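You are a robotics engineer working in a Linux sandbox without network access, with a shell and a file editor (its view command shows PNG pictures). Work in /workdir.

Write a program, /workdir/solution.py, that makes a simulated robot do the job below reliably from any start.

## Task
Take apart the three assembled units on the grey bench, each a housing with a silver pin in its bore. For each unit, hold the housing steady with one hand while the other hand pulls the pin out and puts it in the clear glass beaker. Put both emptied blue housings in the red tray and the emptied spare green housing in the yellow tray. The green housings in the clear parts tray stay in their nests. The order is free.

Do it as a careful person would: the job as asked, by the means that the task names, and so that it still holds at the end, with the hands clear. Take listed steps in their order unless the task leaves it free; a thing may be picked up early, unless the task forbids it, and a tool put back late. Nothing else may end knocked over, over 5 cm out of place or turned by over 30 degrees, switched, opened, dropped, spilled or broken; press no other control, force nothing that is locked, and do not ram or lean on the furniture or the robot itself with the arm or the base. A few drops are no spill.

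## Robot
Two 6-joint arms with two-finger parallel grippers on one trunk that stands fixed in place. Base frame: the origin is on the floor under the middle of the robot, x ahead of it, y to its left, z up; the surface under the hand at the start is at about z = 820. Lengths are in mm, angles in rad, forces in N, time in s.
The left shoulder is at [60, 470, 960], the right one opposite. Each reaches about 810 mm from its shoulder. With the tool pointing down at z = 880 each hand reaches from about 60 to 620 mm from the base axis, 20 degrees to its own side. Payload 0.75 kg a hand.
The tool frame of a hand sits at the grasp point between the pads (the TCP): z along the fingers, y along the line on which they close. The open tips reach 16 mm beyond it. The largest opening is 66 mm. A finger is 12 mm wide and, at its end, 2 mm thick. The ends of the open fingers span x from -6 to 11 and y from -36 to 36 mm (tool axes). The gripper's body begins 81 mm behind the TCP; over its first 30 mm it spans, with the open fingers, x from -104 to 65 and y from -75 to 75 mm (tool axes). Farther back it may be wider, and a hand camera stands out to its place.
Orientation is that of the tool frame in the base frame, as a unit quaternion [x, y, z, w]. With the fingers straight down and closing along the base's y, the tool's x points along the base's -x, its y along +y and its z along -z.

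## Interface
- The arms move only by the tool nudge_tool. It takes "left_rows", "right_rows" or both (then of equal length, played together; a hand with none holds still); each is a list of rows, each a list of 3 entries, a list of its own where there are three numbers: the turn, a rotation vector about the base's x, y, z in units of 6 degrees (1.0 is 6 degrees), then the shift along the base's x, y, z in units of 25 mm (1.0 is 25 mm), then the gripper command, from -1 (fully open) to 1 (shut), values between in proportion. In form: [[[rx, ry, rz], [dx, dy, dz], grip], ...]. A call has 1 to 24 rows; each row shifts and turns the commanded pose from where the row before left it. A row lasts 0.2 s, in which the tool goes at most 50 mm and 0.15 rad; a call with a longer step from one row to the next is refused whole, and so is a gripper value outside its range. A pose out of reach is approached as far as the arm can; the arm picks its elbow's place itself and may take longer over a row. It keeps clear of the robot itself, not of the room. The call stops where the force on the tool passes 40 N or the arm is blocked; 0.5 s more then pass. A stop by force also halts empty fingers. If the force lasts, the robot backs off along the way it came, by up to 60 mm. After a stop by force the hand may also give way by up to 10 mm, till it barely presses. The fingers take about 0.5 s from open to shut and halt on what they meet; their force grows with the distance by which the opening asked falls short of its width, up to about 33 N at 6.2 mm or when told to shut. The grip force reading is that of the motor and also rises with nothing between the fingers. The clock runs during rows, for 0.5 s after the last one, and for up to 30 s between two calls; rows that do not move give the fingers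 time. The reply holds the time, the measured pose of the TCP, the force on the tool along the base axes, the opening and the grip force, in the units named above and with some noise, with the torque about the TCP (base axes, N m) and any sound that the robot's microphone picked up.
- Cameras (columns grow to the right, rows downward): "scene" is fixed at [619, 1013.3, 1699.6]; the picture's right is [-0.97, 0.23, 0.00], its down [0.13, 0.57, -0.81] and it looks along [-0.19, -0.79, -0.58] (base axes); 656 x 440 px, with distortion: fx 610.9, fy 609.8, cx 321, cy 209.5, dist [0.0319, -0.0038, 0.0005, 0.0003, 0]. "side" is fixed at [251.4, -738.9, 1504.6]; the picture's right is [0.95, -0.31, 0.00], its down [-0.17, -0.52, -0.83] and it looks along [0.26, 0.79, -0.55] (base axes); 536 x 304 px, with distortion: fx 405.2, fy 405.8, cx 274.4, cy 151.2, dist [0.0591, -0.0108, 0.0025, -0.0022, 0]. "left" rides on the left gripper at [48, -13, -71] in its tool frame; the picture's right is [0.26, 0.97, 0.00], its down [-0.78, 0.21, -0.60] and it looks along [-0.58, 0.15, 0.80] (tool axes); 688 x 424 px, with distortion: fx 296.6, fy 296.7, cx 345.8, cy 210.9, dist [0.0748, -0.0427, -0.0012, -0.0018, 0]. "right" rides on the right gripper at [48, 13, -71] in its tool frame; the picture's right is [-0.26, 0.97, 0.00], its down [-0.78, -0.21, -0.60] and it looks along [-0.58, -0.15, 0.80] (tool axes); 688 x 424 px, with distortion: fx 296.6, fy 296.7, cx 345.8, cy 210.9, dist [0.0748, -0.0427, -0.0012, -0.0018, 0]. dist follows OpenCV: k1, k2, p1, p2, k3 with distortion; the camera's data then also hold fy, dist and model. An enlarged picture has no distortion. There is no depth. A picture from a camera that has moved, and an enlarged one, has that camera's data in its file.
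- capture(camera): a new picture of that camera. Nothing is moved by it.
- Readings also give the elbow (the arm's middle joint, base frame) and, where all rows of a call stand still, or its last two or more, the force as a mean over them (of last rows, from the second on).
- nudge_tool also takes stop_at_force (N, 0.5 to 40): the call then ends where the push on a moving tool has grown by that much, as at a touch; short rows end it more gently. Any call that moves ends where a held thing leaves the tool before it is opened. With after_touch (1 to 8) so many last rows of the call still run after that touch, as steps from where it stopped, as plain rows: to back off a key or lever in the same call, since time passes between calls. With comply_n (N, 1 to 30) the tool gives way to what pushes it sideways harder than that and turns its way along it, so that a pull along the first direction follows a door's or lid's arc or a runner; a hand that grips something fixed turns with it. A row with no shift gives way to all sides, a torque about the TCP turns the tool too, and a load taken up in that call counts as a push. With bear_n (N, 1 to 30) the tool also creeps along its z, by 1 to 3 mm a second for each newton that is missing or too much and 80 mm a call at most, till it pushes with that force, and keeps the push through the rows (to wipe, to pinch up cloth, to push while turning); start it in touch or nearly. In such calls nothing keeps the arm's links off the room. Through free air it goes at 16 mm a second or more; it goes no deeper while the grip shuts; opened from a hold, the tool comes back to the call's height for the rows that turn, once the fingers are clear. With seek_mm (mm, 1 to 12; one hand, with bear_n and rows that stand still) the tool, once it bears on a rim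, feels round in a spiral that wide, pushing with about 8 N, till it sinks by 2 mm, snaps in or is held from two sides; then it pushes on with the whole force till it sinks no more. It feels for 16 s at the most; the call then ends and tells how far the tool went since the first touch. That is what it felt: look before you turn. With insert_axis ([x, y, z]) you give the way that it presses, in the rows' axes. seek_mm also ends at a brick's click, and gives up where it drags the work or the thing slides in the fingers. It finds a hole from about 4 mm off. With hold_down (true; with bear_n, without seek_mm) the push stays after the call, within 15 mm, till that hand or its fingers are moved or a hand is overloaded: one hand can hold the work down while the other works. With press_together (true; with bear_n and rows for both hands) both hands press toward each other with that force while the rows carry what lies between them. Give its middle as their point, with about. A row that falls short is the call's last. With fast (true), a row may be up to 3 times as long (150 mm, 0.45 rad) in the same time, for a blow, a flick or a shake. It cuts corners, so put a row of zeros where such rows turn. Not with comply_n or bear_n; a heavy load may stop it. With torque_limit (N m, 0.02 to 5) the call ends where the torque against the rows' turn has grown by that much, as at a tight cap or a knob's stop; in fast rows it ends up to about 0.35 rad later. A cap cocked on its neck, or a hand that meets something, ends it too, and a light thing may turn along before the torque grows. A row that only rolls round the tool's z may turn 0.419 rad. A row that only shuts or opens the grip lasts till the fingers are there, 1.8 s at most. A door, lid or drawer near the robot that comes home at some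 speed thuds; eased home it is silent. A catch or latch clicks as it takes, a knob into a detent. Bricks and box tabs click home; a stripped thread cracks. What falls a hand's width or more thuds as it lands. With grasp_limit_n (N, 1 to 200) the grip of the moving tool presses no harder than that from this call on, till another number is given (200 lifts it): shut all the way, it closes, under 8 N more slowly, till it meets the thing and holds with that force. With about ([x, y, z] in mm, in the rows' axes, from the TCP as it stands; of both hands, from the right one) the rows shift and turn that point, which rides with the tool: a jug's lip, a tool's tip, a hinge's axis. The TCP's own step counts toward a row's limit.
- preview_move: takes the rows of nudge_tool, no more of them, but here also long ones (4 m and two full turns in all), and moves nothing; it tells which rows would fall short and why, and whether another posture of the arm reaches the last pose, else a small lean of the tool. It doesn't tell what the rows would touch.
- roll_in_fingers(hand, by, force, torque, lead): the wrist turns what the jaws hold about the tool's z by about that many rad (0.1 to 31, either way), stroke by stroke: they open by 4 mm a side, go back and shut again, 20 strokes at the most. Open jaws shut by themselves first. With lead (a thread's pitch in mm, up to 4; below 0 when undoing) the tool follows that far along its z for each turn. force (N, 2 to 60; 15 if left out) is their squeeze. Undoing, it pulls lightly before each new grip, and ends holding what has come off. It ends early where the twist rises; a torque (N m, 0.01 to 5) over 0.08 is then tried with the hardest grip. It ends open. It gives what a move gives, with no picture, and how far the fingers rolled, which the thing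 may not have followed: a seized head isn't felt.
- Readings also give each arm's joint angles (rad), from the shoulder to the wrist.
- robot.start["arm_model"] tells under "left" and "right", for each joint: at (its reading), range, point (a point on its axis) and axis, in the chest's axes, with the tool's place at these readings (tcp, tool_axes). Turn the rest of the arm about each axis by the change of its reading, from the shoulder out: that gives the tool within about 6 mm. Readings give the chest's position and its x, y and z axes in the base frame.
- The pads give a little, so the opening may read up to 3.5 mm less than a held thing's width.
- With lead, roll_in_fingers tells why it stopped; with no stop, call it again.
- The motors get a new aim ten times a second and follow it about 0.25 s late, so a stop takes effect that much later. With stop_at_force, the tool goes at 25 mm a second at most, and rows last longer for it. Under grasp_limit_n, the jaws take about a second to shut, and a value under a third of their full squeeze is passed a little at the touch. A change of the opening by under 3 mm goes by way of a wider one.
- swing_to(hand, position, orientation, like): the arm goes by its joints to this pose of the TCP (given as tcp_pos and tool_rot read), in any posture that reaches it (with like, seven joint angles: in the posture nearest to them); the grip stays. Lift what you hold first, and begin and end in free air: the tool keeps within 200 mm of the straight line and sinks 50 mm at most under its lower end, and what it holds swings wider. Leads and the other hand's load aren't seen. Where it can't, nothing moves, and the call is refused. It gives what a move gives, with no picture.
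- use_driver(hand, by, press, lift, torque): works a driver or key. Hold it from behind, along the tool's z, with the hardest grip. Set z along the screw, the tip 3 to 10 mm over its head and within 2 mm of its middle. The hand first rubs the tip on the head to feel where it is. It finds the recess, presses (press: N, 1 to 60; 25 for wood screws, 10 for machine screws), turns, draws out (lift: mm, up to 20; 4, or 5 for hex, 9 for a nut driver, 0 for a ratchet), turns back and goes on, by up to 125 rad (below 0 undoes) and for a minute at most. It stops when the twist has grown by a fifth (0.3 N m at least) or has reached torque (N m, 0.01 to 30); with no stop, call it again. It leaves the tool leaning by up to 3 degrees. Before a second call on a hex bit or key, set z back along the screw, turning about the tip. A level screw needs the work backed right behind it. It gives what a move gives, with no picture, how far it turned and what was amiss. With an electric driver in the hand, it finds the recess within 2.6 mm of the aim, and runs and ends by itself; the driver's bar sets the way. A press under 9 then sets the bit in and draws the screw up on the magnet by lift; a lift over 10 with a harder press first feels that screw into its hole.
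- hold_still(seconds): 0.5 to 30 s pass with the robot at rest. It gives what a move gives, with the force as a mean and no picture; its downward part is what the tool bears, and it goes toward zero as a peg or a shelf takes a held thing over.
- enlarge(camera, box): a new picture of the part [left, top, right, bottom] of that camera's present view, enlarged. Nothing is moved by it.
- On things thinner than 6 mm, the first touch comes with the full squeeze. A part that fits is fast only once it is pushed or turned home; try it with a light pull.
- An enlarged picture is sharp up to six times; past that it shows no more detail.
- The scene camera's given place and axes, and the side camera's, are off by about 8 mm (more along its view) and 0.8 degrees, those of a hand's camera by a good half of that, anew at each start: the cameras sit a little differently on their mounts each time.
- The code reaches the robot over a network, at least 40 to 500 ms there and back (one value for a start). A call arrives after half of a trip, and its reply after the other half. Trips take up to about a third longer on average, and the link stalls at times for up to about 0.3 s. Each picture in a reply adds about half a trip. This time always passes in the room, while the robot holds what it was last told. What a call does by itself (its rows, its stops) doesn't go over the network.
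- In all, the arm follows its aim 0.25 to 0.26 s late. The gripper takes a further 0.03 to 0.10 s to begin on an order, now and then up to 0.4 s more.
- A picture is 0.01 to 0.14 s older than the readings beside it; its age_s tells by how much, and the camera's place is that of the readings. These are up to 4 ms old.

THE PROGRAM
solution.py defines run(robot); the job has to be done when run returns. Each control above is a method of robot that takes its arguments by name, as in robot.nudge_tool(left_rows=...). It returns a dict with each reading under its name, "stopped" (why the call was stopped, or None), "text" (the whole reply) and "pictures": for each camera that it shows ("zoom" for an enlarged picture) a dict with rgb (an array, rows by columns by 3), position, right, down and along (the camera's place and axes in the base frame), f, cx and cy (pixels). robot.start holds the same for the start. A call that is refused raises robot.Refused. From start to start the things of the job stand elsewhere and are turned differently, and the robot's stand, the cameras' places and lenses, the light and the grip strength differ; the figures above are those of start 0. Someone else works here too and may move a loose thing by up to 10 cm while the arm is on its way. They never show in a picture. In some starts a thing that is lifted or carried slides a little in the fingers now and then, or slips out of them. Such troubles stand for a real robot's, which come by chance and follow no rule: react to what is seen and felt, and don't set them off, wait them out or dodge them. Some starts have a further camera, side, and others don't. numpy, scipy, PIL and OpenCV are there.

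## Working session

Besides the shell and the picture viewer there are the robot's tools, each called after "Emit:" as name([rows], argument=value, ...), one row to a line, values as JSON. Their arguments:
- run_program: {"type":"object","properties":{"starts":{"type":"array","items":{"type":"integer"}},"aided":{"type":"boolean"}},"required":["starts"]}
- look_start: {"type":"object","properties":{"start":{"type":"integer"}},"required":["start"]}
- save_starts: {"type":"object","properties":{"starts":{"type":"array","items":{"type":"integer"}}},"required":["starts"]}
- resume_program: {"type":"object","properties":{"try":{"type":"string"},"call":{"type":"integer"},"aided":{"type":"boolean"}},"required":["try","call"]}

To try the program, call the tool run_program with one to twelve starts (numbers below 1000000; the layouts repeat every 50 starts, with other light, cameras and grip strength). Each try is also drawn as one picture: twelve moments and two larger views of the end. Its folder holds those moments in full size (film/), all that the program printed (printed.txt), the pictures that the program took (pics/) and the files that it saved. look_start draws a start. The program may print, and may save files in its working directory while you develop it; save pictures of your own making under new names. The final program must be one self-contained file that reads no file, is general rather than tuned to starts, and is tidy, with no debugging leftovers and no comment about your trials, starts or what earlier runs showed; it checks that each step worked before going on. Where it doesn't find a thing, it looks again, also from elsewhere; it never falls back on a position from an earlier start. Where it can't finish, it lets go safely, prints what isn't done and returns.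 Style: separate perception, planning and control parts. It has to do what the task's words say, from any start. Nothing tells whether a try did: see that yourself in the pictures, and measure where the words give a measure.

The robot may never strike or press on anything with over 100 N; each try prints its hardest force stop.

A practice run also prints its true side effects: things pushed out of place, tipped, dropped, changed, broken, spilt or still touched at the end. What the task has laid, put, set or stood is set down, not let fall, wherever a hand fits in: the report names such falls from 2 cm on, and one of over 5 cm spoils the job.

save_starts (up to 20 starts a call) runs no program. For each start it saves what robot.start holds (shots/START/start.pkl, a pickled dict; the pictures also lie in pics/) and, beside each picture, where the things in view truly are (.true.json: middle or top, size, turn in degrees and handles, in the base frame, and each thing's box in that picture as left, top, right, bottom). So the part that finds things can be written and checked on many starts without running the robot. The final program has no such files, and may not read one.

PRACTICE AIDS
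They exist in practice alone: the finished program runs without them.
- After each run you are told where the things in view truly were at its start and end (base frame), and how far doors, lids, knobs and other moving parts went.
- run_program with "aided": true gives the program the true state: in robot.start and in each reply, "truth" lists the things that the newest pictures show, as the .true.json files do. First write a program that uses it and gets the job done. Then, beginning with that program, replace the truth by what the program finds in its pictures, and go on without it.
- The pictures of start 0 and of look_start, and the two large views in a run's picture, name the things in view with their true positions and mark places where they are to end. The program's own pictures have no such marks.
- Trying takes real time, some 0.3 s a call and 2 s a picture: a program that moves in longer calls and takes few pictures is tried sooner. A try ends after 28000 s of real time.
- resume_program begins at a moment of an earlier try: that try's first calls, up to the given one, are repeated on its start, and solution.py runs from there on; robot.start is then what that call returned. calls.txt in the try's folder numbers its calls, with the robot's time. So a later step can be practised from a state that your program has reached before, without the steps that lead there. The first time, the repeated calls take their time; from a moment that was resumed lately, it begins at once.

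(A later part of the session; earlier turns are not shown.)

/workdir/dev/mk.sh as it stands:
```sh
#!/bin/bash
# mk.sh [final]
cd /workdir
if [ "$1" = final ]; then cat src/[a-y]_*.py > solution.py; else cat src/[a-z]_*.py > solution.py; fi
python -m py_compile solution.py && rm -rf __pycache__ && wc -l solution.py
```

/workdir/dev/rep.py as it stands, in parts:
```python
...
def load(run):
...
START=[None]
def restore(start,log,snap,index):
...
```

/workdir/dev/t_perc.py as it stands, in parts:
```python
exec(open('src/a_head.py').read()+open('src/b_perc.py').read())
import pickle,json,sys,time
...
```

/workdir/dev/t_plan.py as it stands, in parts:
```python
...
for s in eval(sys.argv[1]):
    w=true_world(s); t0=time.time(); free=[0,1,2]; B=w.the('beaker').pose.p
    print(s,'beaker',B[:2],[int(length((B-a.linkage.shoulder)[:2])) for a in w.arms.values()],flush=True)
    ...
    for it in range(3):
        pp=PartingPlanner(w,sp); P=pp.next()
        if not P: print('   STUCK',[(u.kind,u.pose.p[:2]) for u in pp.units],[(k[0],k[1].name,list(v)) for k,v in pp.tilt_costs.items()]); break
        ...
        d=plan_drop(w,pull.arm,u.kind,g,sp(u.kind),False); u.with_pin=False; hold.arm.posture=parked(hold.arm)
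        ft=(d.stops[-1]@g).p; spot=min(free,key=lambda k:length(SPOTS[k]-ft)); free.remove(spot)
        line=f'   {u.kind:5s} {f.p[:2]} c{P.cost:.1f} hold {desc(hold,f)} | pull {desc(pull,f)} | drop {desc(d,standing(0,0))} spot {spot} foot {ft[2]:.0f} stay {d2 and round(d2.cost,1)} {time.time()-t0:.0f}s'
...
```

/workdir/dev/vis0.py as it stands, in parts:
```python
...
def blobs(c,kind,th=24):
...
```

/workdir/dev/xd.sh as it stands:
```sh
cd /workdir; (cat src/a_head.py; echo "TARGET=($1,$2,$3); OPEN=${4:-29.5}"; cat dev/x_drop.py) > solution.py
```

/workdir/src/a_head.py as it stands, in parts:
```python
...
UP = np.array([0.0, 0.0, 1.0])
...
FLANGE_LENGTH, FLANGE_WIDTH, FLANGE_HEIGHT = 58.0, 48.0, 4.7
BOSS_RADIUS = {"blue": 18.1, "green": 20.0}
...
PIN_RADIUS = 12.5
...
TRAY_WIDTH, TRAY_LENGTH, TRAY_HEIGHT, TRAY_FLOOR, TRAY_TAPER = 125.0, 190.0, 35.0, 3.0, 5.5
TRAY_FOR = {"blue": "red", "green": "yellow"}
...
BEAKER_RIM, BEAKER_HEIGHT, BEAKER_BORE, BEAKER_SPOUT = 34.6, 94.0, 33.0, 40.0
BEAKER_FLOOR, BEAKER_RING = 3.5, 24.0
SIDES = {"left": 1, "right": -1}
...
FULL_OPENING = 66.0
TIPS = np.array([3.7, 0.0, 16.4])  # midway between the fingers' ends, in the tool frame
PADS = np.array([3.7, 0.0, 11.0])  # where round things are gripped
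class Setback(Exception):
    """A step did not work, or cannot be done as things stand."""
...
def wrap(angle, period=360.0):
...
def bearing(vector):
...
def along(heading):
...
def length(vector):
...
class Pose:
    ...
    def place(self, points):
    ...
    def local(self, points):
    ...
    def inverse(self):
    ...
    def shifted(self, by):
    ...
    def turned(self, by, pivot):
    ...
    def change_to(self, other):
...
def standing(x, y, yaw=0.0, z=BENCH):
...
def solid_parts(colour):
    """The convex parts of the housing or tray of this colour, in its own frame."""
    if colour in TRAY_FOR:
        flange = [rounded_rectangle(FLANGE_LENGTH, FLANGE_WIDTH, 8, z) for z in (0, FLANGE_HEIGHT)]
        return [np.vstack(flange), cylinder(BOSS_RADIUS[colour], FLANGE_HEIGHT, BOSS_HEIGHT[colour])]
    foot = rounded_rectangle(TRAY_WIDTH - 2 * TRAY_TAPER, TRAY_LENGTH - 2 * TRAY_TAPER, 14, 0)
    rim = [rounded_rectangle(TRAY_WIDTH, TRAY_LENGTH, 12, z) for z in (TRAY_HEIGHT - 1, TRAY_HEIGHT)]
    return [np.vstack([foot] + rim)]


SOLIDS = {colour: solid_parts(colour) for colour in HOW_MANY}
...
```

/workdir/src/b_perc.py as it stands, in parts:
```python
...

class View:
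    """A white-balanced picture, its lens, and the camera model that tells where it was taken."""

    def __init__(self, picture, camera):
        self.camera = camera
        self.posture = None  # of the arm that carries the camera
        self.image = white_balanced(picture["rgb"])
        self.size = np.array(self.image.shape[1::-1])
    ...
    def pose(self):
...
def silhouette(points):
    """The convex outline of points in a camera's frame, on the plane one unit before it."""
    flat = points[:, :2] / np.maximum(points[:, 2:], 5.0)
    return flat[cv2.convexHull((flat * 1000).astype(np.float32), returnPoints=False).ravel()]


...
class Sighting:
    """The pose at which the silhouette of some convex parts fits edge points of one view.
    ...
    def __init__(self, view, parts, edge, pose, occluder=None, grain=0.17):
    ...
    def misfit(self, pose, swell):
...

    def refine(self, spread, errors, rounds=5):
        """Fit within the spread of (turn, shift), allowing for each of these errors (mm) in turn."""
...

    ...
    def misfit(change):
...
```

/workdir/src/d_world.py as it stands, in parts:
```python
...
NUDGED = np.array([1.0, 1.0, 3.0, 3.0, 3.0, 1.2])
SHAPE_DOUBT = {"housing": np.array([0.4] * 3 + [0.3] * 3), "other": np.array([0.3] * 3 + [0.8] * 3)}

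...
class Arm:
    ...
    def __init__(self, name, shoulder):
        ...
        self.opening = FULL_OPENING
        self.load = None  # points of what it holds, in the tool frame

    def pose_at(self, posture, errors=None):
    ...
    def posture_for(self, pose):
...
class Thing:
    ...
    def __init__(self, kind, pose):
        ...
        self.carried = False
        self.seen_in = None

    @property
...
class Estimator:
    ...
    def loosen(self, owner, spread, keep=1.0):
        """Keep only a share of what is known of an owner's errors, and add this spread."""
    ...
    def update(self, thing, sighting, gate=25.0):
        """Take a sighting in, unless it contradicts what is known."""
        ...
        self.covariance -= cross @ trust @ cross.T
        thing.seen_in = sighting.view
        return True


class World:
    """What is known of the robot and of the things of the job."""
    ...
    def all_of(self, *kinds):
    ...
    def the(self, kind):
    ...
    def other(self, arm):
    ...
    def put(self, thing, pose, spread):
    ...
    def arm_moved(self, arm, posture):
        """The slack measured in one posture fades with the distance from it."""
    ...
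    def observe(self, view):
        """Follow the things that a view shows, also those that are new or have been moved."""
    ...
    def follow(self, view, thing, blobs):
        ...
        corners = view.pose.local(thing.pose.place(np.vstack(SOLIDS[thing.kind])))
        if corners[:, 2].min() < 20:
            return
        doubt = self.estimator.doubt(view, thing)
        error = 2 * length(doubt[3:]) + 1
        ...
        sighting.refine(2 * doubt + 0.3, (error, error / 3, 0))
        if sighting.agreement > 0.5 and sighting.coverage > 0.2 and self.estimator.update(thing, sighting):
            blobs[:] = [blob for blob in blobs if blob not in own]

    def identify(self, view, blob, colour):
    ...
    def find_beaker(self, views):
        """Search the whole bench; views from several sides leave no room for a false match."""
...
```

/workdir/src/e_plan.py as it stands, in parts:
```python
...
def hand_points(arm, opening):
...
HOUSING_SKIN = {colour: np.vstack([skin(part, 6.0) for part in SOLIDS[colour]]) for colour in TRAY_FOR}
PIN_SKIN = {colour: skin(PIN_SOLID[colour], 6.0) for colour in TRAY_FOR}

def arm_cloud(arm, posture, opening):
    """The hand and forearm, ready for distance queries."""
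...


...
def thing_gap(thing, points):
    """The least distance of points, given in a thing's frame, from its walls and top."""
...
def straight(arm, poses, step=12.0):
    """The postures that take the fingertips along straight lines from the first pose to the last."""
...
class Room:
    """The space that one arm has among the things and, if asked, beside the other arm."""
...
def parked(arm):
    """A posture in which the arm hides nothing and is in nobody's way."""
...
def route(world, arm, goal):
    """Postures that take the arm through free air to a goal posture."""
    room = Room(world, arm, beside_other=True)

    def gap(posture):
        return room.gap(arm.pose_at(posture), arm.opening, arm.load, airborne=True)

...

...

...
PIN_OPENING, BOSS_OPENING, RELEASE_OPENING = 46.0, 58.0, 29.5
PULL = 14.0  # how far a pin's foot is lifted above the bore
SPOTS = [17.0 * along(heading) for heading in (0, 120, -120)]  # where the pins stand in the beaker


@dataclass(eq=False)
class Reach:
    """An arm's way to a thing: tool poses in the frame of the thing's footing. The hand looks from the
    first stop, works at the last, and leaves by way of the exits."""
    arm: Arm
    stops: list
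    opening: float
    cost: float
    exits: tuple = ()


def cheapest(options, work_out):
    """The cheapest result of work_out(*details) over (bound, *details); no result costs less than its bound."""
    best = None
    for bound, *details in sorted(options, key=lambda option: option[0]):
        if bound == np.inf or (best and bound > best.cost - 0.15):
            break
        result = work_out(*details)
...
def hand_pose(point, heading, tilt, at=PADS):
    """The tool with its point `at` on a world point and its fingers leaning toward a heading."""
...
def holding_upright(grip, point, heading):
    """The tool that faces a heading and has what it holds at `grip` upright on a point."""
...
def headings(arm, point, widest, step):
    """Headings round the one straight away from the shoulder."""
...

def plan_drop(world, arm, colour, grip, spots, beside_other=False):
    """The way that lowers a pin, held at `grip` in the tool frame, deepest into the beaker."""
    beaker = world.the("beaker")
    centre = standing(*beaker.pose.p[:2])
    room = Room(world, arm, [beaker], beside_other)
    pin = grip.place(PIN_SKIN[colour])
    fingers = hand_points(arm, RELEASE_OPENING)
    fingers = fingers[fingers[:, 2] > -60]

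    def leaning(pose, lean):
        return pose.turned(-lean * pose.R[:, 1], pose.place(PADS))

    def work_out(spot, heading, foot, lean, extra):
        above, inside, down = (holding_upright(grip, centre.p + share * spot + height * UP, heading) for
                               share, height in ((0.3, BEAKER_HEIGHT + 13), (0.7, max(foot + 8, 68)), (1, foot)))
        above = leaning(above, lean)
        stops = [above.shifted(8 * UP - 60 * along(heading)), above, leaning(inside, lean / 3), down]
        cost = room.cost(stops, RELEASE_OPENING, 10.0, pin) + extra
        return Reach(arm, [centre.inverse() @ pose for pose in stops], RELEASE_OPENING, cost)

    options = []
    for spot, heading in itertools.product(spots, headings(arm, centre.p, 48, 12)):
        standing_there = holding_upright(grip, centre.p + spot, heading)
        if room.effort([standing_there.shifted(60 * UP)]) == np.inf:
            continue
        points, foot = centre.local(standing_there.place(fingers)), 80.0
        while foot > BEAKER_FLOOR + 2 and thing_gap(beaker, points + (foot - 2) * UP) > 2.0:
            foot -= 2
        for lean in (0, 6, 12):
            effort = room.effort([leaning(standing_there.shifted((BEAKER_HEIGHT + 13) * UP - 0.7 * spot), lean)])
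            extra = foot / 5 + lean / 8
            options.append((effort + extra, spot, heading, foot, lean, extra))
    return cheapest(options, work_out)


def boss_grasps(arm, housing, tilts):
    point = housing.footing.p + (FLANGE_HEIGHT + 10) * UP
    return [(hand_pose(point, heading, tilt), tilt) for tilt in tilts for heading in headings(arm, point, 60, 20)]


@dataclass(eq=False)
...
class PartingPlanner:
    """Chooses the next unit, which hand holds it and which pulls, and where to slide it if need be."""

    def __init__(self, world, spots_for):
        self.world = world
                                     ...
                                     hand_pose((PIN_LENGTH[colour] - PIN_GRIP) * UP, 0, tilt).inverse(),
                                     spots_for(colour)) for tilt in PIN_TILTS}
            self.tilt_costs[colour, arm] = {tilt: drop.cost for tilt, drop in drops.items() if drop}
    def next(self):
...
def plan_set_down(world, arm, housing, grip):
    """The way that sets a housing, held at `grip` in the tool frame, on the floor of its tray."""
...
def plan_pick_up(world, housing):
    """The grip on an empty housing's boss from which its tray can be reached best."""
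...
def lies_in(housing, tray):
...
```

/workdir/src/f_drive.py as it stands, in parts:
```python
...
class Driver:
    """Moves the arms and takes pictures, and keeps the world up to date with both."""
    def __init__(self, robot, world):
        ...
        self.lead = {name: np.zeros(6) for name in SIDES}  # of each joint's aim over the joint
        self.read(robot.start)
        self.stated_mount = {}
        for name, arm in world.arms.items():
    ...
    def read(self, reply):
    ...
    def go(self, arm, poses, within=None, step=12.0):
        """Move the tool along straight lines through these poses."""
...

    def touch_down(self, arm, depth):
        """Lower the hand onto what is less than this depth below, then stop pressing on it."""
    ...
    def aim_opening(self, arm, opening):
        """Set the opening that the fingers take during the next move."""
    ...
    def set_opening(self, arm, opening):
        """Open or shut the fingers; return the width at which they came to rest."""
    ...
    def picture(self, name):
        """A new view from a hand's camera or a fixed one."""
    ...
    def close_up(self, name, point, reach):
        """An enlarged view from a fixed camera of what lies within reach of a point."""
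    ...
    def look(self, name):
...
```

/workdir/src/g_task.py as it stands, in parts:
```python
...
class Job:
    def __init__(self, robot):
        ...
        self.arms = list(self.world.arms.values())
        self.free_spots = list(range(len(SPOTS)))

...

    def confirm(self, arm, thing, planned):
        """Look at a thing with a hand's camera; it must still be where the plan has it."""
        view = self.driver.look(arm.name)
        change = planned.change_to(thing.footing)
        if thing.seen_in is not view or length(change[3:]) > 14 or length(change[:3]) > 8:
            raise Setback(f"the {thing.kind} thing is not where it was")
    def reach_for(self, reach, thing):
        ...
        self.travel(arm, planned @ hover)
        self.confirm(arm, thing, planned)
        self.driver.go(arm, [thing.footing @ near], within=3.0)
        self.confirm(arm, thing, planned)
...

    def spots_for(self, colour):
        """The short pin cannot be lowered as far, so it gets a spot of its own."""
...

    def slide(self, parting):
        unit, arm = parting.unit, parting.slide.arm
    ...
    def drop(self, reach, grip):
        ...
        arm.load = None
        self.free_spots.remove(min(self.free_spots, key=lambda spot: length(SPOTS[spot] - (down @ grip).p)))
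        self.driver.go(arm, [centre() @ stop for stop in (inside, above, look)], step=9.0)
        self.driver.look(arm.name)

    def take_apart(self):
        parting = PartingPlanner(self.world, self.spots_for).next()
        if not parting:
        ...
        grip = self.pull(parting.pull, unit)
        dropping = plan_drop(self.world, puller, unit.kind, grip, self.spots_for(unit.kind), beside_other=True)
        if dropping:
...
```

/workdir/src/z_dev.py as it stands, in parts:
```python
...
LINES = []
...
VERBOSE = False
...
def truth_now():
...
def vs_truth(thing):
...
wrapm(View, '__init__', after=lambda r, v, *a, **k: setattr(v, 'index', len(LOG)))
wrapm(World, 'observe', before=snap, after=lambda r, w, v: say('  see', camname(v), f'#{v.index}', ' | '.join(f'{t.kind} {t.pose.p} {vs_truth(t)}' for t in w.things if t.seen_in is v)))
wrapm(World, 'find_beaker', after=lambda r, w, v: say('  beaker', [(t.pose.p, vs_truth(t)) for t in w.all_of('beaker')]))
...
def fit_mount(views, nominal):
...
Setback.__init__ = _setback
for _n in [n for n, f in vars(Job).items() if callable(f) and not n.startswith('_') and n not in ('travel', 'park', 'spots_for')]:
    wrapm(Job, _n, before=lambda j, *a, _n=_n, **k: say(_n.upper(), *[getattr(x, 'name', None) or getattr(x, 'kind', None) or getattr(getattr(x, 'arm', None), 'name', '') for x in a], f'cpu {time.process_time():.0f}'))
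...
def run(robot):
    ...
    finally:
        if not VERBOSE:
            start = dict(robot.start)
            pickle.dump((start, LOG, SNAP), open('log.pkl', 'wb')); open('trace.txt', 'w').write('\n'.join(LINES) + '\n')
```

```bash
cd /workdir; python - <<'EOF'
s=open('src/e_plan.py').read()
a=s.index("def plan_drop"); b=s.index("def boss_grasps")
s=s[:a]+'''def plan_drop(world, arm, colour, grip, spots, beside_other=False):
    """The way that lowers a pin, held at `grip` in the tool frame, deepest into the beaker.

    The pin leans inward as it is let go: its inner edge lands first and the wall steadies it.
    """
    beaker = world.the("beaker")
    centre = standing(*beaker.pose.p[:2])
    room = Room(world, arm, [beaker], beside_other)
    pin = grip.place(PIN_SKIN[colour])
    fingers = hand_points(arm, RELEASE_OPENING)
    fingers = fingers[fingers[:, 2] > -60]

    def on_spot(spot, heading):
        foot = centre.p + SPOT_RADIUS * along(spot)
        return holding_upright(grip, foot, heading).turned(PIN_LEAN * along(spot - 90), foot)

    def over_rim(heading, lean):
        upright = holding_upright(grip, centre.p + (BEAKER_HEIGHT + 15) * UP, heading)
        return upright.turned(-lean * upright.R[:, 1], upright.place(PADS))

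    def work_out(spot, heading, foot, lean, extra):
        above, down = over_rim(heading, lean), on_spot(spot, heading).shifted(foot * UP)
        inside = down.shifted(max(8, 68 - foot) * UP - 4 * along(spot))
        stops = [above.shifted(8 * UP - 60 * along(heading)), above, inside, down]
        cost = room.cost(stops, RELEASE_OPENING, 10.0, pin) + extra
        return Reach(arm, [centre.inverse() @ pose for pose in stops], RELEASE_OPENING, cost)

    options = []
    for spot, heading in itertools.product(spots, headings(arm, centre.p, 48, 12)):
        effort = room.effort([on_spot(spot, heading).shifted(68 * UP)])
        if effort == np.inf:
            continue
        points, foot = centre.local(on_spot(spot, heading).place(fingers)), 80.0
        while foot > BEAKER_FLOOR + 2 and thing_gap(beaker, points + (foot - 2) * UP) > 2.5:
            foot -= 2
        for lean in (0, 6, 12):
            extra = foot / 5 + lean / 8
            options.append((max(effort, room.effort([over_rim(heading, lean)])) + extra,
                            spot, heading, foot, lean, extra))
    return cheapest(options, work_out)


'''+s[b:]
s=s.replace("SPOTS = [17.0 * along(heading) for heading in (0, 120, -120)]  # where the pins stand in the beaker",
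"SPOTS, SPOT_RADIUS, PIN_LEAN = (0, 120, -120), 18.5, 8.0  # the pins' places, seen from the beaker's axis")
s=s.replace("def __init__(self, world, spots_for):","def __init__(self, world, spots):").replace("spots_for(colour)) for tilt","spots) for tilt")
open('src/e_plan.py','w').write(s)

s=open('src/g_task.py').read()
a=s.index("    def spots_for"); b=s.index("    def slide(")
s=s[:a]+s[b:]
s=s.replace("self.spots_for(unit.kind)","self.free_spots").replace("self.spots_for","self.free_spots").replace("list(range(len(SPOTS)))","list(SPOTS)")
s=s.replace("key=lambda spot: length(SPOTS[spot] - (down @ grip).p)))","key=lambda spot: abs(wrap(spot - bearing((down @ grip).p)))))\n        self.world.estimator.loosen(beaker, JOLTED)")
s=s.replace('''    def confirm(self, arm, thing, planned):''','''    def confirm(self, arm, thing, planned, measure=True):''')
s=s.replace('''        if thing.seen_in is not view or length''','''        if (thing.measured_in if measure else thing.seen_in) is not view or length''')
s=s.replace('''        self.confirm(arm, thing, planned)
        self.driver.go(arm, [thing.footing @ grasp]''','''        self.confirm(arm, thing, planned, measure=False)
        self.driver.go(arm, [thing.footing @ grasp]''')
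s=s.replace('''        self.driver.go(arm, [centre() @ stop for stop in (inside, above, look)], step=9.0)
        self.driver.look(arm.name)
''','''        self.driver.go(arm, [centre() @ stop for stop in (inside, above, look)], step=9.0)
        self.driver.look(arm.name)
''')
s=s.replace('''        self.driver.look(arm.name)
        self.driver.close_up("scene", beaker.pose.p + 60 * UP, 90)
''','')
open('src/g_task.py','w').write(s)

s=open('src/d_world.py').read()
s=s.replace("SHAPE_DOUBT = ","JOLTED = np.array([0.0, 0.0, 0.0, 8.0, 8.0, 0.0])\nSHAPE_DOUBT = ")
s=s.replace("        self.seen_in = None\n","        self.seen_in = None  # the last view that agreed with it\n        self.measured_in = None  # the last one that showed enough to measure it\n")
s=s.replace("        thing.seen_in = sighting.view\n","        thing.seen_in = thing.measured_in = sighting.view\n")
s=s.replace("        if corners[:, 2].min() < 20:\n            return\n","        corners = corners[corners[:, 2] > NEAREST]\n        if len(corners) < 30:\n            return\n")
s=s.replace('''        if sighting.agreement > 0.5 and sighting.coverage > 0.2 and self.estimator.update(thing, sighting):
            blobs[:] = [blob for blob in blobs if blob not in own]
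''','''        if sighting.spill > 0.15:
            return
        if sighting.agreement > 0.35 and sighting.coverage > 0.2 and self.estimator.update(thing, sighting):
            thing.seen_in = view
        elif np.mean(Sighting(view, SOLIDS[thing.kind], edge, thing.pose).gaps() > error) < 0.03:
            thing.seen_in = view
        else:
            return
        blobs[:] = [blob for blob in blobs if blob not in own]
''')
open('src/d_world.py','w').write(s)

s=open('src/b_perc.py').read()
s=s.replace('''    flat = points[:, :2] / np.maximum(points[:, 2:], 5.0)
''','''    points = points[points[:, 2] > min(NEAREST, np.median(points[:, 2]))]
    flat = points[:, :2] / np.maximum(points[:, 2:], 1.0)
''')
s=s.replace('''class View:
''','''NEAREST = 12.0  # what is closer to a camera's plane than this is out of its field


class View:
''')
s=s.replace('''    def refine(self''','''    def gaps(self):
        """How far each edge point lies outside the outline, in mm."""
        return self.misfit(self.pose, self.swell) * self.noise * self.distance

    def refine(self''')
open('src/b_perc.py','w').write(s)
s=open('src/a_head.py').read()
s=s.replace("    return [np.vstack([foot] + rim)]\n","""    return [np.vstack([np.linspace(ring, np.roll(ring, 1, 0), 4)[:3].reshape(-1, 3) for ring in [foot] + rim])]
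""")
open('src/a_head.py','w').write(s)
s=open('src/z_dev.py').read()
s=s.replace("""f'{t.kind} {t.pose.p} {vs_truth(t)}' for t""","""f'{t.kind}{"" if t.measured_in is v else "?"} {t.pose.p} {vs_truth(t)}' for t""")
open('src/z_dev.py','w').write(s)
EOF
cat > dev/reobs.py <<'EOF'
exec(open('/workdir/dev/rep.py').read())
start,log,snap=load(sys.argv[1]); START[0]=start
import re
for i in (map(int,sys.argv[2:]) if sys.argv[2:] else sorted(snap)):
    w,v=restore(start,log,snap,i); w.observe(v)
EOF
export OMP_NUM_THREADS=1; timeout 300 python dev/reobs.py 012_start0 7 40 45 53 67 92 119 160 | cut -c1-230;  timeout 300 python dev/t_sur.py 012_start0 | cut -c1-200
sed -i 's/free=\[0,1,2\]/free=list(SPOTS)/; s/^    sp=lambda.*/    sp=lambda c:free/; s/PartingPlanner(w,sp)/PartingPlanner(w,free)/; s/length(SPOTS\[k\]-ft)/abs(wrap(k-bearing(ft)))/' dev/t_plan.py; timeout 400 python dev/t_plan.py "range(0,8)"
```

```text
[7]   see left #7 red? [ 619.3 -189.9  820.7] d[ -2.7 -12.9] y-1 | yellow [476.9 165.  820.4] d[-1.1 -8. ] y-0 | blue [356.9 -27.8 819.4] d[-3.1 -7.8] y-0 | blue [ 355.9 -158.8  819.3] d[-4.1 -8.8] y-1 | green [357.3 103.  820.1] 
[40]   see left #40 red? [ 627.4 -179.9  821. ] d[ 5.4 -2.9] y1 | beaker [572.3  -0.6 819.7] d[ 3.3 -1.6]
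[45]   see left #45 beaker [572.3  -0.5 819.7] d[ 3.3 -1.5]
[53]   see left #53 red [ 627.2 -180.4  821. ] d[ 5.2 -3.4] y1
[67]   see right #67 red? [ 627.3 -180.8  820.7] d[ 5.3 -3.8] y1
[92]   see left #92 red? [ 625.5 -181.9  820.8] d[ 3.5 -4.9] y1 | blue? [ 635.5 -134.7  822. ] d[ 3.5 -5.7] y1
[119]   put blue [ 649.2 -151.7  821.3] -> [ 636.2 -131.2  821.3] 133
[119]   see right #119 blue [ 636.1 -131.4  821. ] d[ 4.1 -2.4] y-0
[160]   see left #160 red? [ 622.3 -185.4  821.1] d[ 0.3 -4.4] y-0 | yellow [483.1 171.8 820.9] d[ 5.1 -1.2] y0
[0] SURVEY cpu 2
[0] LOOK_ROUND left cpu 2
[8] LOOK_ROUND right cpu 3
[16]   put yellow [481.1 137.5 820. ] -> [481.1 137.5 820. ] 2
[16]   see fixed #16 red [ 626.3 -240.7  820.1] d[  4.3 -63.7] y0 | blue [359.1 -70.5 820. ] d[ -0.9 -50.5] y-2 | blue [ 359.1 -205.1  820. ] d[ -0.9 -55.1] y-3 | green [358.7  63.  820. ] d[ -1.3 -47
[17]   see fixed #17 red [ 619.5 -193.9  820.5] d[ -2.5 -16.9] y0 | yellow [477.9 164.2 820. ] d[-0.1 -8.8] y-0 | blue [356.3 -31.4 819.7] d[ -3.7 -11.4] y-1 | blue [ 356.  -163.1  819.5] d[ -4.  -13.
[17]   mount [-0.  -0.3 -0.2  3.8 -2.3 -4.7] 1.0
[17]   see left #3 red [ 617.9 -193.6  820.7] d[ -4.1 -16.6] y-0 | yellow [475.  161.  820.5] d[ -3. -12.] y-0 | blue [355.2 -31.2 819.5] d[ -4.8 -11.2] y-0 | blue [ 354.9 -162.   819.2] d[ -5.1 -12. 
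[17]   see left #5 red [ 619.5 -190.2  820.8] d[ -2.5 -13.2] y-1 | yellow? [477.2 164.4 820.6] d[-0.8 -8.6] y-0 | blue [356.9 -27.8 819.5] d[-3.1 -7.8] y-1 | blue [ 356.2 -158.6  819. ] d[-3.8 -8.6] y
[17]   see left #7 red? [ 619.3 -189.9  820.7] d[ -2.7 -12.9] y-1 | yellow [476.9 165.  820.4] d[-1.1 -8. ] y-0 | blue [356.9 -27.8 819.4] d[-3.1 -7.8] y-0 | blue [ 355.9 -158.8  819.3] d[-4.1 -8.8] y
[17]   mount [-0.1 -0.  -0.2  2.   1.1 -3.7] 1.0
[17]   see right #10 red [ 623.4 -187.   820.8] d[  1.4 -10. ] y-0 | yellow? [479.1 166.9 820.5] d[ 1.1 -6.1] y-0 | blue [359.7 -26.6 819.4] d[-0.3 -6.6] y-0 | blue [ 359.2 -157.8  819.2] d[-0.8 -7.8]
[17]   see right #12 red? [ 623.5 -187.3  820.9] d[  1.5 -10.3] y-0 | yellow [479.4 167.  820.5] d[ 1.4 -6. ] y0 | blue? [359.6 -26.5 819.4] d[-0.4 -6.5] y-0 | green [359.8 104.3 820.1] d[-0.2 -5.7] y
[17]   see right #14 red [ 627.6 -181.   821.1] d[ 5.6 -4. ] y0 | yellow [482.9 171.6 820.6] d[ 4.9 -1.4] y0 | blue [363.2 -22.5 819.3] d[ 3.2 -2.5] y-0 | blue [ 363.3 -154.   818.7] d[ 3.3 -4. ] y-0 
[17]   put beaker [573.   0. 820.] -> [573.   0. 820.] 0
[17]   beaker [(array([573. ,  -0.1, 820.1]), 'd[ 4.  -1.1]')]
0 beaker [569.   1.] [692, 693]
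   blue  [ 360. -150.] c10.7 hold R h90 t46 c0.4 | pull L h-88 t47 c10.3 | drop L h-27 t54 c10.1 spot 0 foot 48 stay 10.1 4s | pick R h-13 t31 c1.1 set R h31 t31 c0.9 [-0. 46.] 5s
   blue  [360. -20.] c11.0 hold R h90 t46 c0.4 | pull L h-95 t47 c10.6 | drop L h-40 t39 c10.0 spot 120 foot 50 stay 10.0 8s | pick R h76 t31 c0.5 set R h-14 t31 c0.4 [  0. -25.] 13s
   green [360. 110.] c15.1 hold R h90 t46 c0.9 | pull L h-86 t47 c14.2 | drop L h-61 t51 c12.2 spot -120 foot 60 stay 12.2 14s | pick L h-50 t12 c0.0 set L h-35 t12 c0.0 [0. 0.] 16s
1 beaker [587.  35.] [683, 729]
   blue  [ 360. -100.] c10.3 hold R h90 t46 c0.4 | pull L h-86 t42 c9.9 | drop L h-24 t49 c9.5 spot 0 foot 46 stay 9.5 3s | pick R h111 t31 c0.5 set R h14 t31 c0.3 [ 0. 46.] 5s
   blue  [360.  30.] c10.5 hold R h90 t46 c0.3 | pull L h-92 t47 c10.2 | drop L h-69 t52 c9.8 spot -120 foot 48 stay 9.8 7s | pick R h59 t22 c0.0 set R h29 t22 c0.0 [  0. -25.] 10s
   green [360. 160.] c13.9 hold R h90 t46 c0.2 | pull L h-94 t47 c13.7 | drop L h-50 t39 c11.7 spot 120 foot 58 stay 11.7 11s | pick L h-46 t12 c0.1 set L h-24 t12 c0.1 [  0. -25.] 14s
2 beaker [564.  32.] [667, 711]
   blue  [ 360. -100.] c10.2 hold R h90 t46 c0.4 | pull L h-86 t42 c9.8 | drop L h-25 t49 c9.4 spot 0 foot 46 stay 9.4 4s | pick R h51 t22 c1.6 set R h-12 t22 c1.6 [-14. -46.] 5s
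   blue  [360.  30.] c10.3 hold R h90 t46 c0.3 | pull L h-92 t42 c9.9 | drop L h-37 t35 c9.6 spot 120 foot 48 stay 9.6 8s | pick R h59 t31 c1.2 set R h32 t31 c1.2 [14. 25.] 11s
   green [360. 160.] c14.0 hold R h90 t46 c0.2 | pull L h-94 t47 c13.8 | drop L h-81 t53 c11.9 spot -120 foot 58 stay 11.9 12s | pick L h-46 t12 c0.0 set L h-26 t12 c0.0 [-0. 25.] 15s
3 beaker [485.   1.] [632, 634]
   blue  [ 360. -150.] c9.7 hold R h90 t46 c0.4 | pull L h-88 t42 c9.4 | drop L h-10 t50 c9.1 spot 0 foot 44 stay 9.1 4s | pick R h47 t12 c0.3 set R h36 t12 c0.3 [ 0. 46.] 8s
   blue  [360. -20.] c10.3 hold R h90 t46 c0.4 | pull L h-95 t42 c9.9 | drop L h-60 t34 c9.3 spot 120 foot 46 stay 9.3 11s | pick R h56 t12 c0.1 set R h-29 t12 c0.1 [ -0. -25.] 15s
   green [360. 110.] c13.8 hold L h-90 t46 c0.4 | pull R h87 t42 c13.4 | drop R h46 t34 c11.6 spot -120 foot 58 stay 11.6 16s | pick L h-50 t12 c0.0 set L h-29 t12 c0.0 [  0. -25.] 18s
4 beaker [529. -55.] [703, 626]
   blue  [ 410. -150.] c11.9 hold R h90 t46 c0.3 | pull L h-85 t47 c11.5 | drop L h-43 t53 c10.2 spot 0 foot 48 stay 10.2 3s | pick R h-18 t31 c2.0 set R h-1 t31 c1.8 [-14. -46.] 4s
   blue  [410. -20.] c11.7 hold R h90 t46 c0.8 | pull L h-90 t47 c10.9 | drop L h-60 t39 c10.6 spot 120 foot 48 stay 10.8 7s | pick R h12 t39 c1.6 set R h24 t39 c1.4 [-0. 25.] 9s
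   green [410. 110.] c14.0 hold R h90 t46 c0.2 | pull L h-94 t52 c13.8 | drop L h-76 t58 c11.9 spot -120 foot 58 stay None 10s | pick L h-106 t31 c0.3 set L h-51 t31 c0.1 [-0. -0.] 12s
5 beaker [555. -60.] [725, 642]
   green [410.  60.] c13.1 hold L h-90 t46 c0.3 | pull R h93 t42 c12.8 | drop R h14 t50 c11.0 spot 0 foot 54 stay 11.0 3s | pick L h-50 t22 c0.3 set L h-30 t22 c0.3 [ 0. 25.] 5s
   blue  [410. -70.] c10.6 hold L h-90 t46 c0.3 | pull R h85 t42 c10.3 | drop R h36 t35 c9.6 spot -120 foot 48 stay 9.6 7s | pick R h49 t22 c0.1 set R h-22 t22 c0.1 [ 0. 46.] 9s
   blue  [ 410. -200.] c13.0 hold R h90 t46 c0.3 | pull L h-86 t62 c12.7 | drop L h-20 t56 c10.9 spot 120 foot 52 stay 10.9 10s | pick R h18 t22 c0.1 set R h25 t22 c0.0 [  0. -25.] 12s
6 beaker [553.  -8.] [686, 675]
   blue  [410. -20.] c13.2 hold L h-77 t46 c3.2 | pull R h100 t42 c10.0 | drop R h27 t49 c9.4 spot 0 foot 46 stay 9.6 3s | pick R h52 t12 c0.3 set R h25 t12 c0.3 [-0. 46.] 6s
   blue  [ 410. -150.] c10.1 hold L h-90 t46 c0.2 | pull R h90 t42 c9.9 | drop R h40 t34 c9.6 spot -120 foot 48 stay 10.6 9s | pick R h42 t12 c0.0 set R h31 t12 c0.0 [  0. -25.] 11s
   green [410. 110.] c13.9 hold R h90 t46 c0.2 | pull L h-94 t47 c13.6 | drop L h-55 t39 c11.7 spot 120 foot 58 stay 12.9 12s | pick L h-46 t12 c0.2 set L h-32 t12 c0.0 [ 0. -0.] 15s
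7 beaker [644.  37.] [727, 773]
   blue  [ 410. -100.] c11.9 hold R h90 t46 c0.3 | pull L h-94 t47 c11.6 | drop L h-33 t54 c10.8 spot 0 foot 48 stay 10.8 2s | pick R h-13 t31 c1.2 set R h-31 t31 c1.0 [-0. 46.] 3s
   blue  [410.  30.] c12.0 hold R h90 t46 c0.3 | pull L h-87 t52 c11.7 | drop L h-43 t53 c11.0 spot -120 foot 52 stay 11.0 4s | pick R h55 t31 c0.5 set R h32 t31 c0.5 [-14. -25.] 7s
   green [410. 160.] c14.8 hold R h90 t46 c0.6 | pull L h-90 t57 c14.2 | drop L h-47 t49 c12.7 spot 120 foot 60 stay 12.7 7s | pick L h-42 t12 c0.0 set L h-30 t12 c0.0 [-0. 25.] 9s
```

```bash
cd /workdir; python - <<'EOF'
s=open('src/e_plan.py').read()
s=s.replace("return room.gap(arm.pose_at(posture), arm.opening, arm.load, airborne=True)","return room.gap(arm.pose_at(posture), arm.opening, load, airborne=True)")
s=s.replace('''    room = Room(world, arm, beside_other=True)

    def gap(posture):''','''    room = Room(world, arm, beside_other=True)
    load = arm.load.skin if arm.load else None

    def gap(posture):''')
s=s.replace('''def arm_cloud(''','''@dataclass(eq=False)
class Load:
    """What a hand carries, at `grip` in its tool frame: a housing, or else the pin of one of this colour."""
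    colour: str
    grip: Pose
    housing: Thing = None

    @property
    def skin(self):
        return self.grip.place((HOUSING_SKIN if self.housing else PIN_SKIN)[self.colour])

    @property
    def width(self):
        return 2 * (BOSS_RADIUS[self.colour] if self.housing else PIN_RADIUS)


def arm_cloud(''')
open('src/e_plan.py','w').write(s)
s=open('src/d_world.py').read()
s=s.replace("self.load = None  # points of what it holds, in the tool frame","self.load = None")
open('src/d_world.py','w').write(s)
s=open('src/f_drive.py').read()
s=s.replace('''        self.read(robot.start)
''','''        self.trail = {name: [] for name in SIDES}  # the poses by which a hand came in among the things
        self.read(robot.start)
''')
s=s.replace('''    def touch_down(''','''    def advance(self, arm, pose, within=None, step=8.0):
        """Go in among the things, and remember the way back."""
        self.trail[arm.name].append(arm.pose)
        self.go(arm, [pose], within, step)

    def retreat(self, arm):
        trail, self.trail[arm.name] = self.trail[arm.name], []
        if trail:
            self.run(arm, straight(arm, [arm.pose] + trail[::-1], 10.0))

    def touch_down(''')
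open('src/f_drive.py','w').write(s)
EOF
cat > src/g_task.py <<'EOF'
# ======================================================================================
# Control: the steps of the job
# ======================================================================================

# The left hand's fingertips, heading and tilt for looking round; the right hand mirrors them.
LOOKOUTS = (((330, 120, 1000), -20, 0), ((330, -20, 990), -65, 20), ((380, 260, 990), -85, 25))
MOST_SETBACKS = 12


def grips(arm, width):
    """Whether the fingers rest on something this wide; their pads give a little."""
    return width - 4.5 < arm.opening < width + 3


class Job:
    def __init__(self, robot):
        self.world = World(robot.start)
        self.driver = Driver(robot, self.world)
        self.arms = list(self.world.arms.values())
        self.free_spots = list(SPOTS)

    # ---- Getting about and looking ----

    def travel(self, arm, pose):
        self.driver.run(arm, route(self.world, arm, arm.posture_for(pose)))

    def park(self, arm):
        self.driver.retreat(arm)
        if np.abs(arm.posture - parked(arm)).max() > 8:
            self.driver.run(arm, route(self.world, arm, parked(arm)))

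    def look_round(self, arm):
        self.park(self.world.other(arm))
        views = []
        for tips, heading, tilt in LOOKOUTS:
            self.travel(arm, hand_pose(np.multiply(tips, [1, arm.side, 1]), heading * arm.side, tilt, TIPS))
            views.append(self.driver.picture(arm.name))
        self.park(arm)
        return views

    def survey(self, first=False):
        """Look at the bench with all cameras; the first survey also measures the hand cameras' mounts."""
        world = self.world
        own_views = {arm: self.look_round(arm) for arm in self.arms if not arm.load}
        views = [self.driver.look(name) for name in world.cameras]
        for arm, own in own_views.items():
            if first:
                arm.mount, _ = fit_mount(own, arm.mount)
            present = arm.posture
            for view in own:
                world.arm_moved(arm, view.posture)
                world.observe(view)
            world.arm_moved(arm, present)
            views += own
        world.find_beaker(views)

    def take_stock(self):
        """Notice what has been moved; the glass is hard to find, so it may take a survey."""
        for arm in self.arms:
            self.park(arm)
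        views = [self.driver.look(name) for name in self.world.cameras]
        if self.world.the("beaker").seen_in not in views:
            self.survey()

    def confirm(self, arm, thing, planned, closely=True):
        """Look at a thing with a hand's camera; it must still be where the plan has it."""
        view = self.driver.look(arm.name)
        change = planned.change_to(thing.footing)
        if (thing.measured_in if closely else thing.seen_in) is not view:
            raise Setback(f"the {arm.name} hand's camera does not show the {thing.kind} thing")
        if length(change[3:]) > 14 or length(change[:3]) > 8:
            raise Setback(f"the {thing.kind} thing has been moved")

    # ---- Gripping and letting go ----

    def reach_for(self, reach, thing, held=False):
        arm, planned = reach.arm, thing.footing
        hover, near, grasp = reach.stops
        self.driver.aim_opening(arm, reach.opening)
        self.travel(arm, planned @ hover)
        self.confirm(arm, thing, planned)
        self.driver.advance(arm, thing.footing @ near, within=3.0, step=12.0)
        if held:
            self.driver.look(arm.name)
        else:
            self.confirm(arm, thing, planned, closely=False)
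        self.driver.advance(arm, thing.footing @ grasp, within=1.5)

    def shut_on(self, arm, width, what):
        self.driver.set_opening(arm, 0)
        if not grips(arm, width):
            raise Setback(f"the {arm.name} hand missed the {what}")

    def let_go(self, arm):
        """Open a hand that carries nothing, and take it out the way it came."""
        if not arm.load and self.driver.grip[arm.name] == 1:
            self.driver.set_opening(arm, min(FULL_OPENING, max(arm.opening + 20, PIN_OPENING)))
        self.driver.retreat(arm)

    def check_load(self, arm):
        if not grips(arm, arm.load.width):
            load, arm.load = arm.load, None
            if load.housing:
                load.housing.carried = False
            raise Setback(f"the {arm.name} hand lost its load")

    # ---- Taking a unit apart ----

    def slide(self, parting):
        unit, arm = parting.unit, parting.slide.arm
        self.reach_for(parting.slide, unit)
        self.shut_on(arm, 2 * BOSS_RADIUS[unit.kind], "housing")
        grip = arm.pose.inverse() @ unit.footing
        try:
            self.driver.go(arm, [parting.footing @ grip.inverse()], within=2.0, step=6.0)
        finally:
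            slid = arm.pose @ grip
            self.world.put(unit, standing(*slid.p[:2], slid.yaw), NUDGED)
            self.driver.trail[arm.name] = [unit.footing @ stop for stop in parting.slide.stops[:-1]]
        self.let_go(arm)
        self.driver.look(arm.name)

    def hold(self, reach, unit):
        self.reach_for(reach, unit)
        self.driver.touch_down(reach.arm, 4.5)
        self.world.estimator.loosen(unit, NUDGED)
        self.shut_on(reach.arm, FLANGE_WIDTH, "flange")

    def pull(self, reach, unit):
        arm = reach.arm
        self.reach_for(reach, unit, held=True)
        self.shut_on(arm, 2 * PIN_RADIUS, "pin")
        grasp, lifted, away = (unit.footing @ pose for pose in [reach.stops[-1]] + reach.exits)
        self.driver.go(arm, [arm.pose.shifted(lifted.p - grasp.p)], step=5.0)
        unit.with_pin, arm.load = False, Load(unit.kind, reach.stops[-1].inverse())
        self.driver.trail[arm.name] = [away]
        self.driver.retreat(arm)
        self.check_load(arm)

    def drop(self, reach):
        arm, beaker = reach.arm, self.world.the("beaker")
        look, above, inside, down = reach.stops
        planned = beaker.footing

        def centre():
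            return standing(*beaker.pose.p[:2])

        self.travel(arm, centre() @ look)
        self.check_load(arm)
        self.confirm(arm, beaker, planned)
        self.driver.advance(arm, centre() @ above, within=3.0, step=12.0)
        self.driver.look(arm.name)
        self.driver.advance(arm, centre() @ inside, within=2.5)
        self.driver.advance(arm, centre() @ down, within=1.5)
        self.check_load(arm)
        self.driver.set_opening(arm, reach.opening)
        spot, arm.load = bearing((down @ arm.load.grip).p), None
        self.free_spots.remove(min(self.free_spots, key=lambda free: abs(wrap(free - spot))))
        self.world.estimator.loosen(beaker, JOLTED)
        self.driver.retreat(arm)
        self.driver.look(arm.name)

    def take_apart(self):
        parting = PartingPlanner(self.world, self.free_spots).next()
        if not parting:
            raise Setback("no unit can be reached with both hands")
        if parting.slide:
            self.slide(parting)
            return
        holder, puller = parting.hold.arm, parting.pull.arm
        self.hold(parting.hold, parting.unit)
        self.pull(parting.pull, parting.unit)
        dropping = plan_drop(self.world, puller, puller.load.colour, puller.load.grip, self.free_spots, True)
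        if dropping:
            self.drop(dropping)
        self.park(puller)
        self.let_go(holder)
        self.driver.look(holder.name)

    # ---- Clearing a housing away ----

    def pick_up(self, housing):
        pick = plan_pick_up(self.world, housing)
        if not pick:
            raise Setback(f"a {housing.kind} housing cannot be taken to its tray")
        arm = pick.arm
        self.reach_for(pick, housing)
        self.shut_on(arm, 2 * BOSS_RADIUS[housing.kind], "housing")
        housing.carried, arm.load = True, Load(housing.kind, pick.stops[-1].inverse(), housing)
        self.driver.trail[arm.name] = [arm.pose.shifted(65 * UP)]
        self.driver.retreat(arm)
        self.check_load(arm)
        self.set_down(arm)

    def set_down(self, arm):
        housing, tray = arm.load.housing, self.world.the(TRAY_FOR[arm.load.colour])
        placing, planned = plan_set_down(self.world, arm, housing, arm.load.grip), tray.footing
        if not placing:
            raise Setback(f"the {arm.name} hand cannot reach the {tray.kind} tray")
        look, above, down = placing.stops
        self.travel(arm, planned @ look)
        self.check_load(arm)
        self.confirm(arm, tray, planned, closely=False)
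        self.driver.advance(arm, tray.footing @ above, step=12.0)
        self.driver.advance(arm, tray.footing @ down, within=1.5)
        self.check_load(arm)
        self.driver.set_opening(arm, placing.opening)
        laid, housing.carried, arm.load = arm.pose @ arm.load.grip, False, None
        self.world.put(housing, standing(*laid.p[:2], laid.yaw, tray.pose.p[2] + TRAY_FLOOR), NUDGED)
        self.driver.retreat(arm)
        self.driver.look(arm.name)

    # ---- The whole job ----

    def next_step(self):
        """Do the most pressing thing that is left; False if there is none."""
        world = self.world
        housings = world.all_of(*TRAY_FOR)
        loaded = [arm for arm in self.arms if arm.load]
        empty = [housing for housing in housings
                 if not housing.with_pin and not lies_in(housing, world.the(TRAY_FOR[housing.kind]))]
        if loaded and loaded[0].load.housing:
            self.set_down(loaded[0])
        elif loaded:
            arm = loaded[0]
            dropping = plan_drop(world, arm, arm.load.colour, arm.load.grip, self.free_spots)
            if not dropping:
                raise Setback(f"the {arm.name} hand cannot reach the beaker")
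            self.drop(dropping)
        elif empty:
            self.pick_up(empty[0])
        elif any(housing.with_pin for housing in housings):
            self.take_apart()
        else:
            return False
        return True

    def work(self):
        self.survey(first=True)
        self.world.row = np.mean([unit.pose.p[:2] for unit in self.world.all_of(*TRAY_FOR)], 0)
        setbacks = 0
        while setbacks < MOST_SETBACKS:
            try:
                if not self.next_step():
                    break
            except Setback:
                setbacks += 4
                for arm in sorted(self.arms, key=lambda arm: -arm.pose.p[2]):
                    self.let_go(arm)
                    self.park(arm)
            self.take_stock()
        self.driver.close_up("scene", self.world.the("beaker").pose.p + 60 * UP, 90)


def run(robot):
    Job(robot).work()
EOF
python - <<'EOF'
s=open('/workdir/src/z_dev.py').read()
s=s.replace("('travel', 'park', 'spots_for')","('travel', 'park', 'reach_for', 'confirm', 'check_load', 'shut_on', 'next_step', 'let_go', 'look_round')")
s=s.replace("        if not VERBOSE:\n","""        if not VERBOSE:
            T = truth_now(); B = [t for t in T if t['name'] == 'lab beaker']
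            if B: print('PINS', [(np.subtract(t['centre'], B[0]['centre'][:2] + [820]).tolist(), t['tilt']) for t in T if 'pin' in t['name']])
            print([l for l in LINES if 'SETBACK' in l or 'SOUND' in l])
""")
open('/workdir/src/z_dev.py','w').write(s)
EOF
dev/mk.sh
```

```text
1770 solution.py
```

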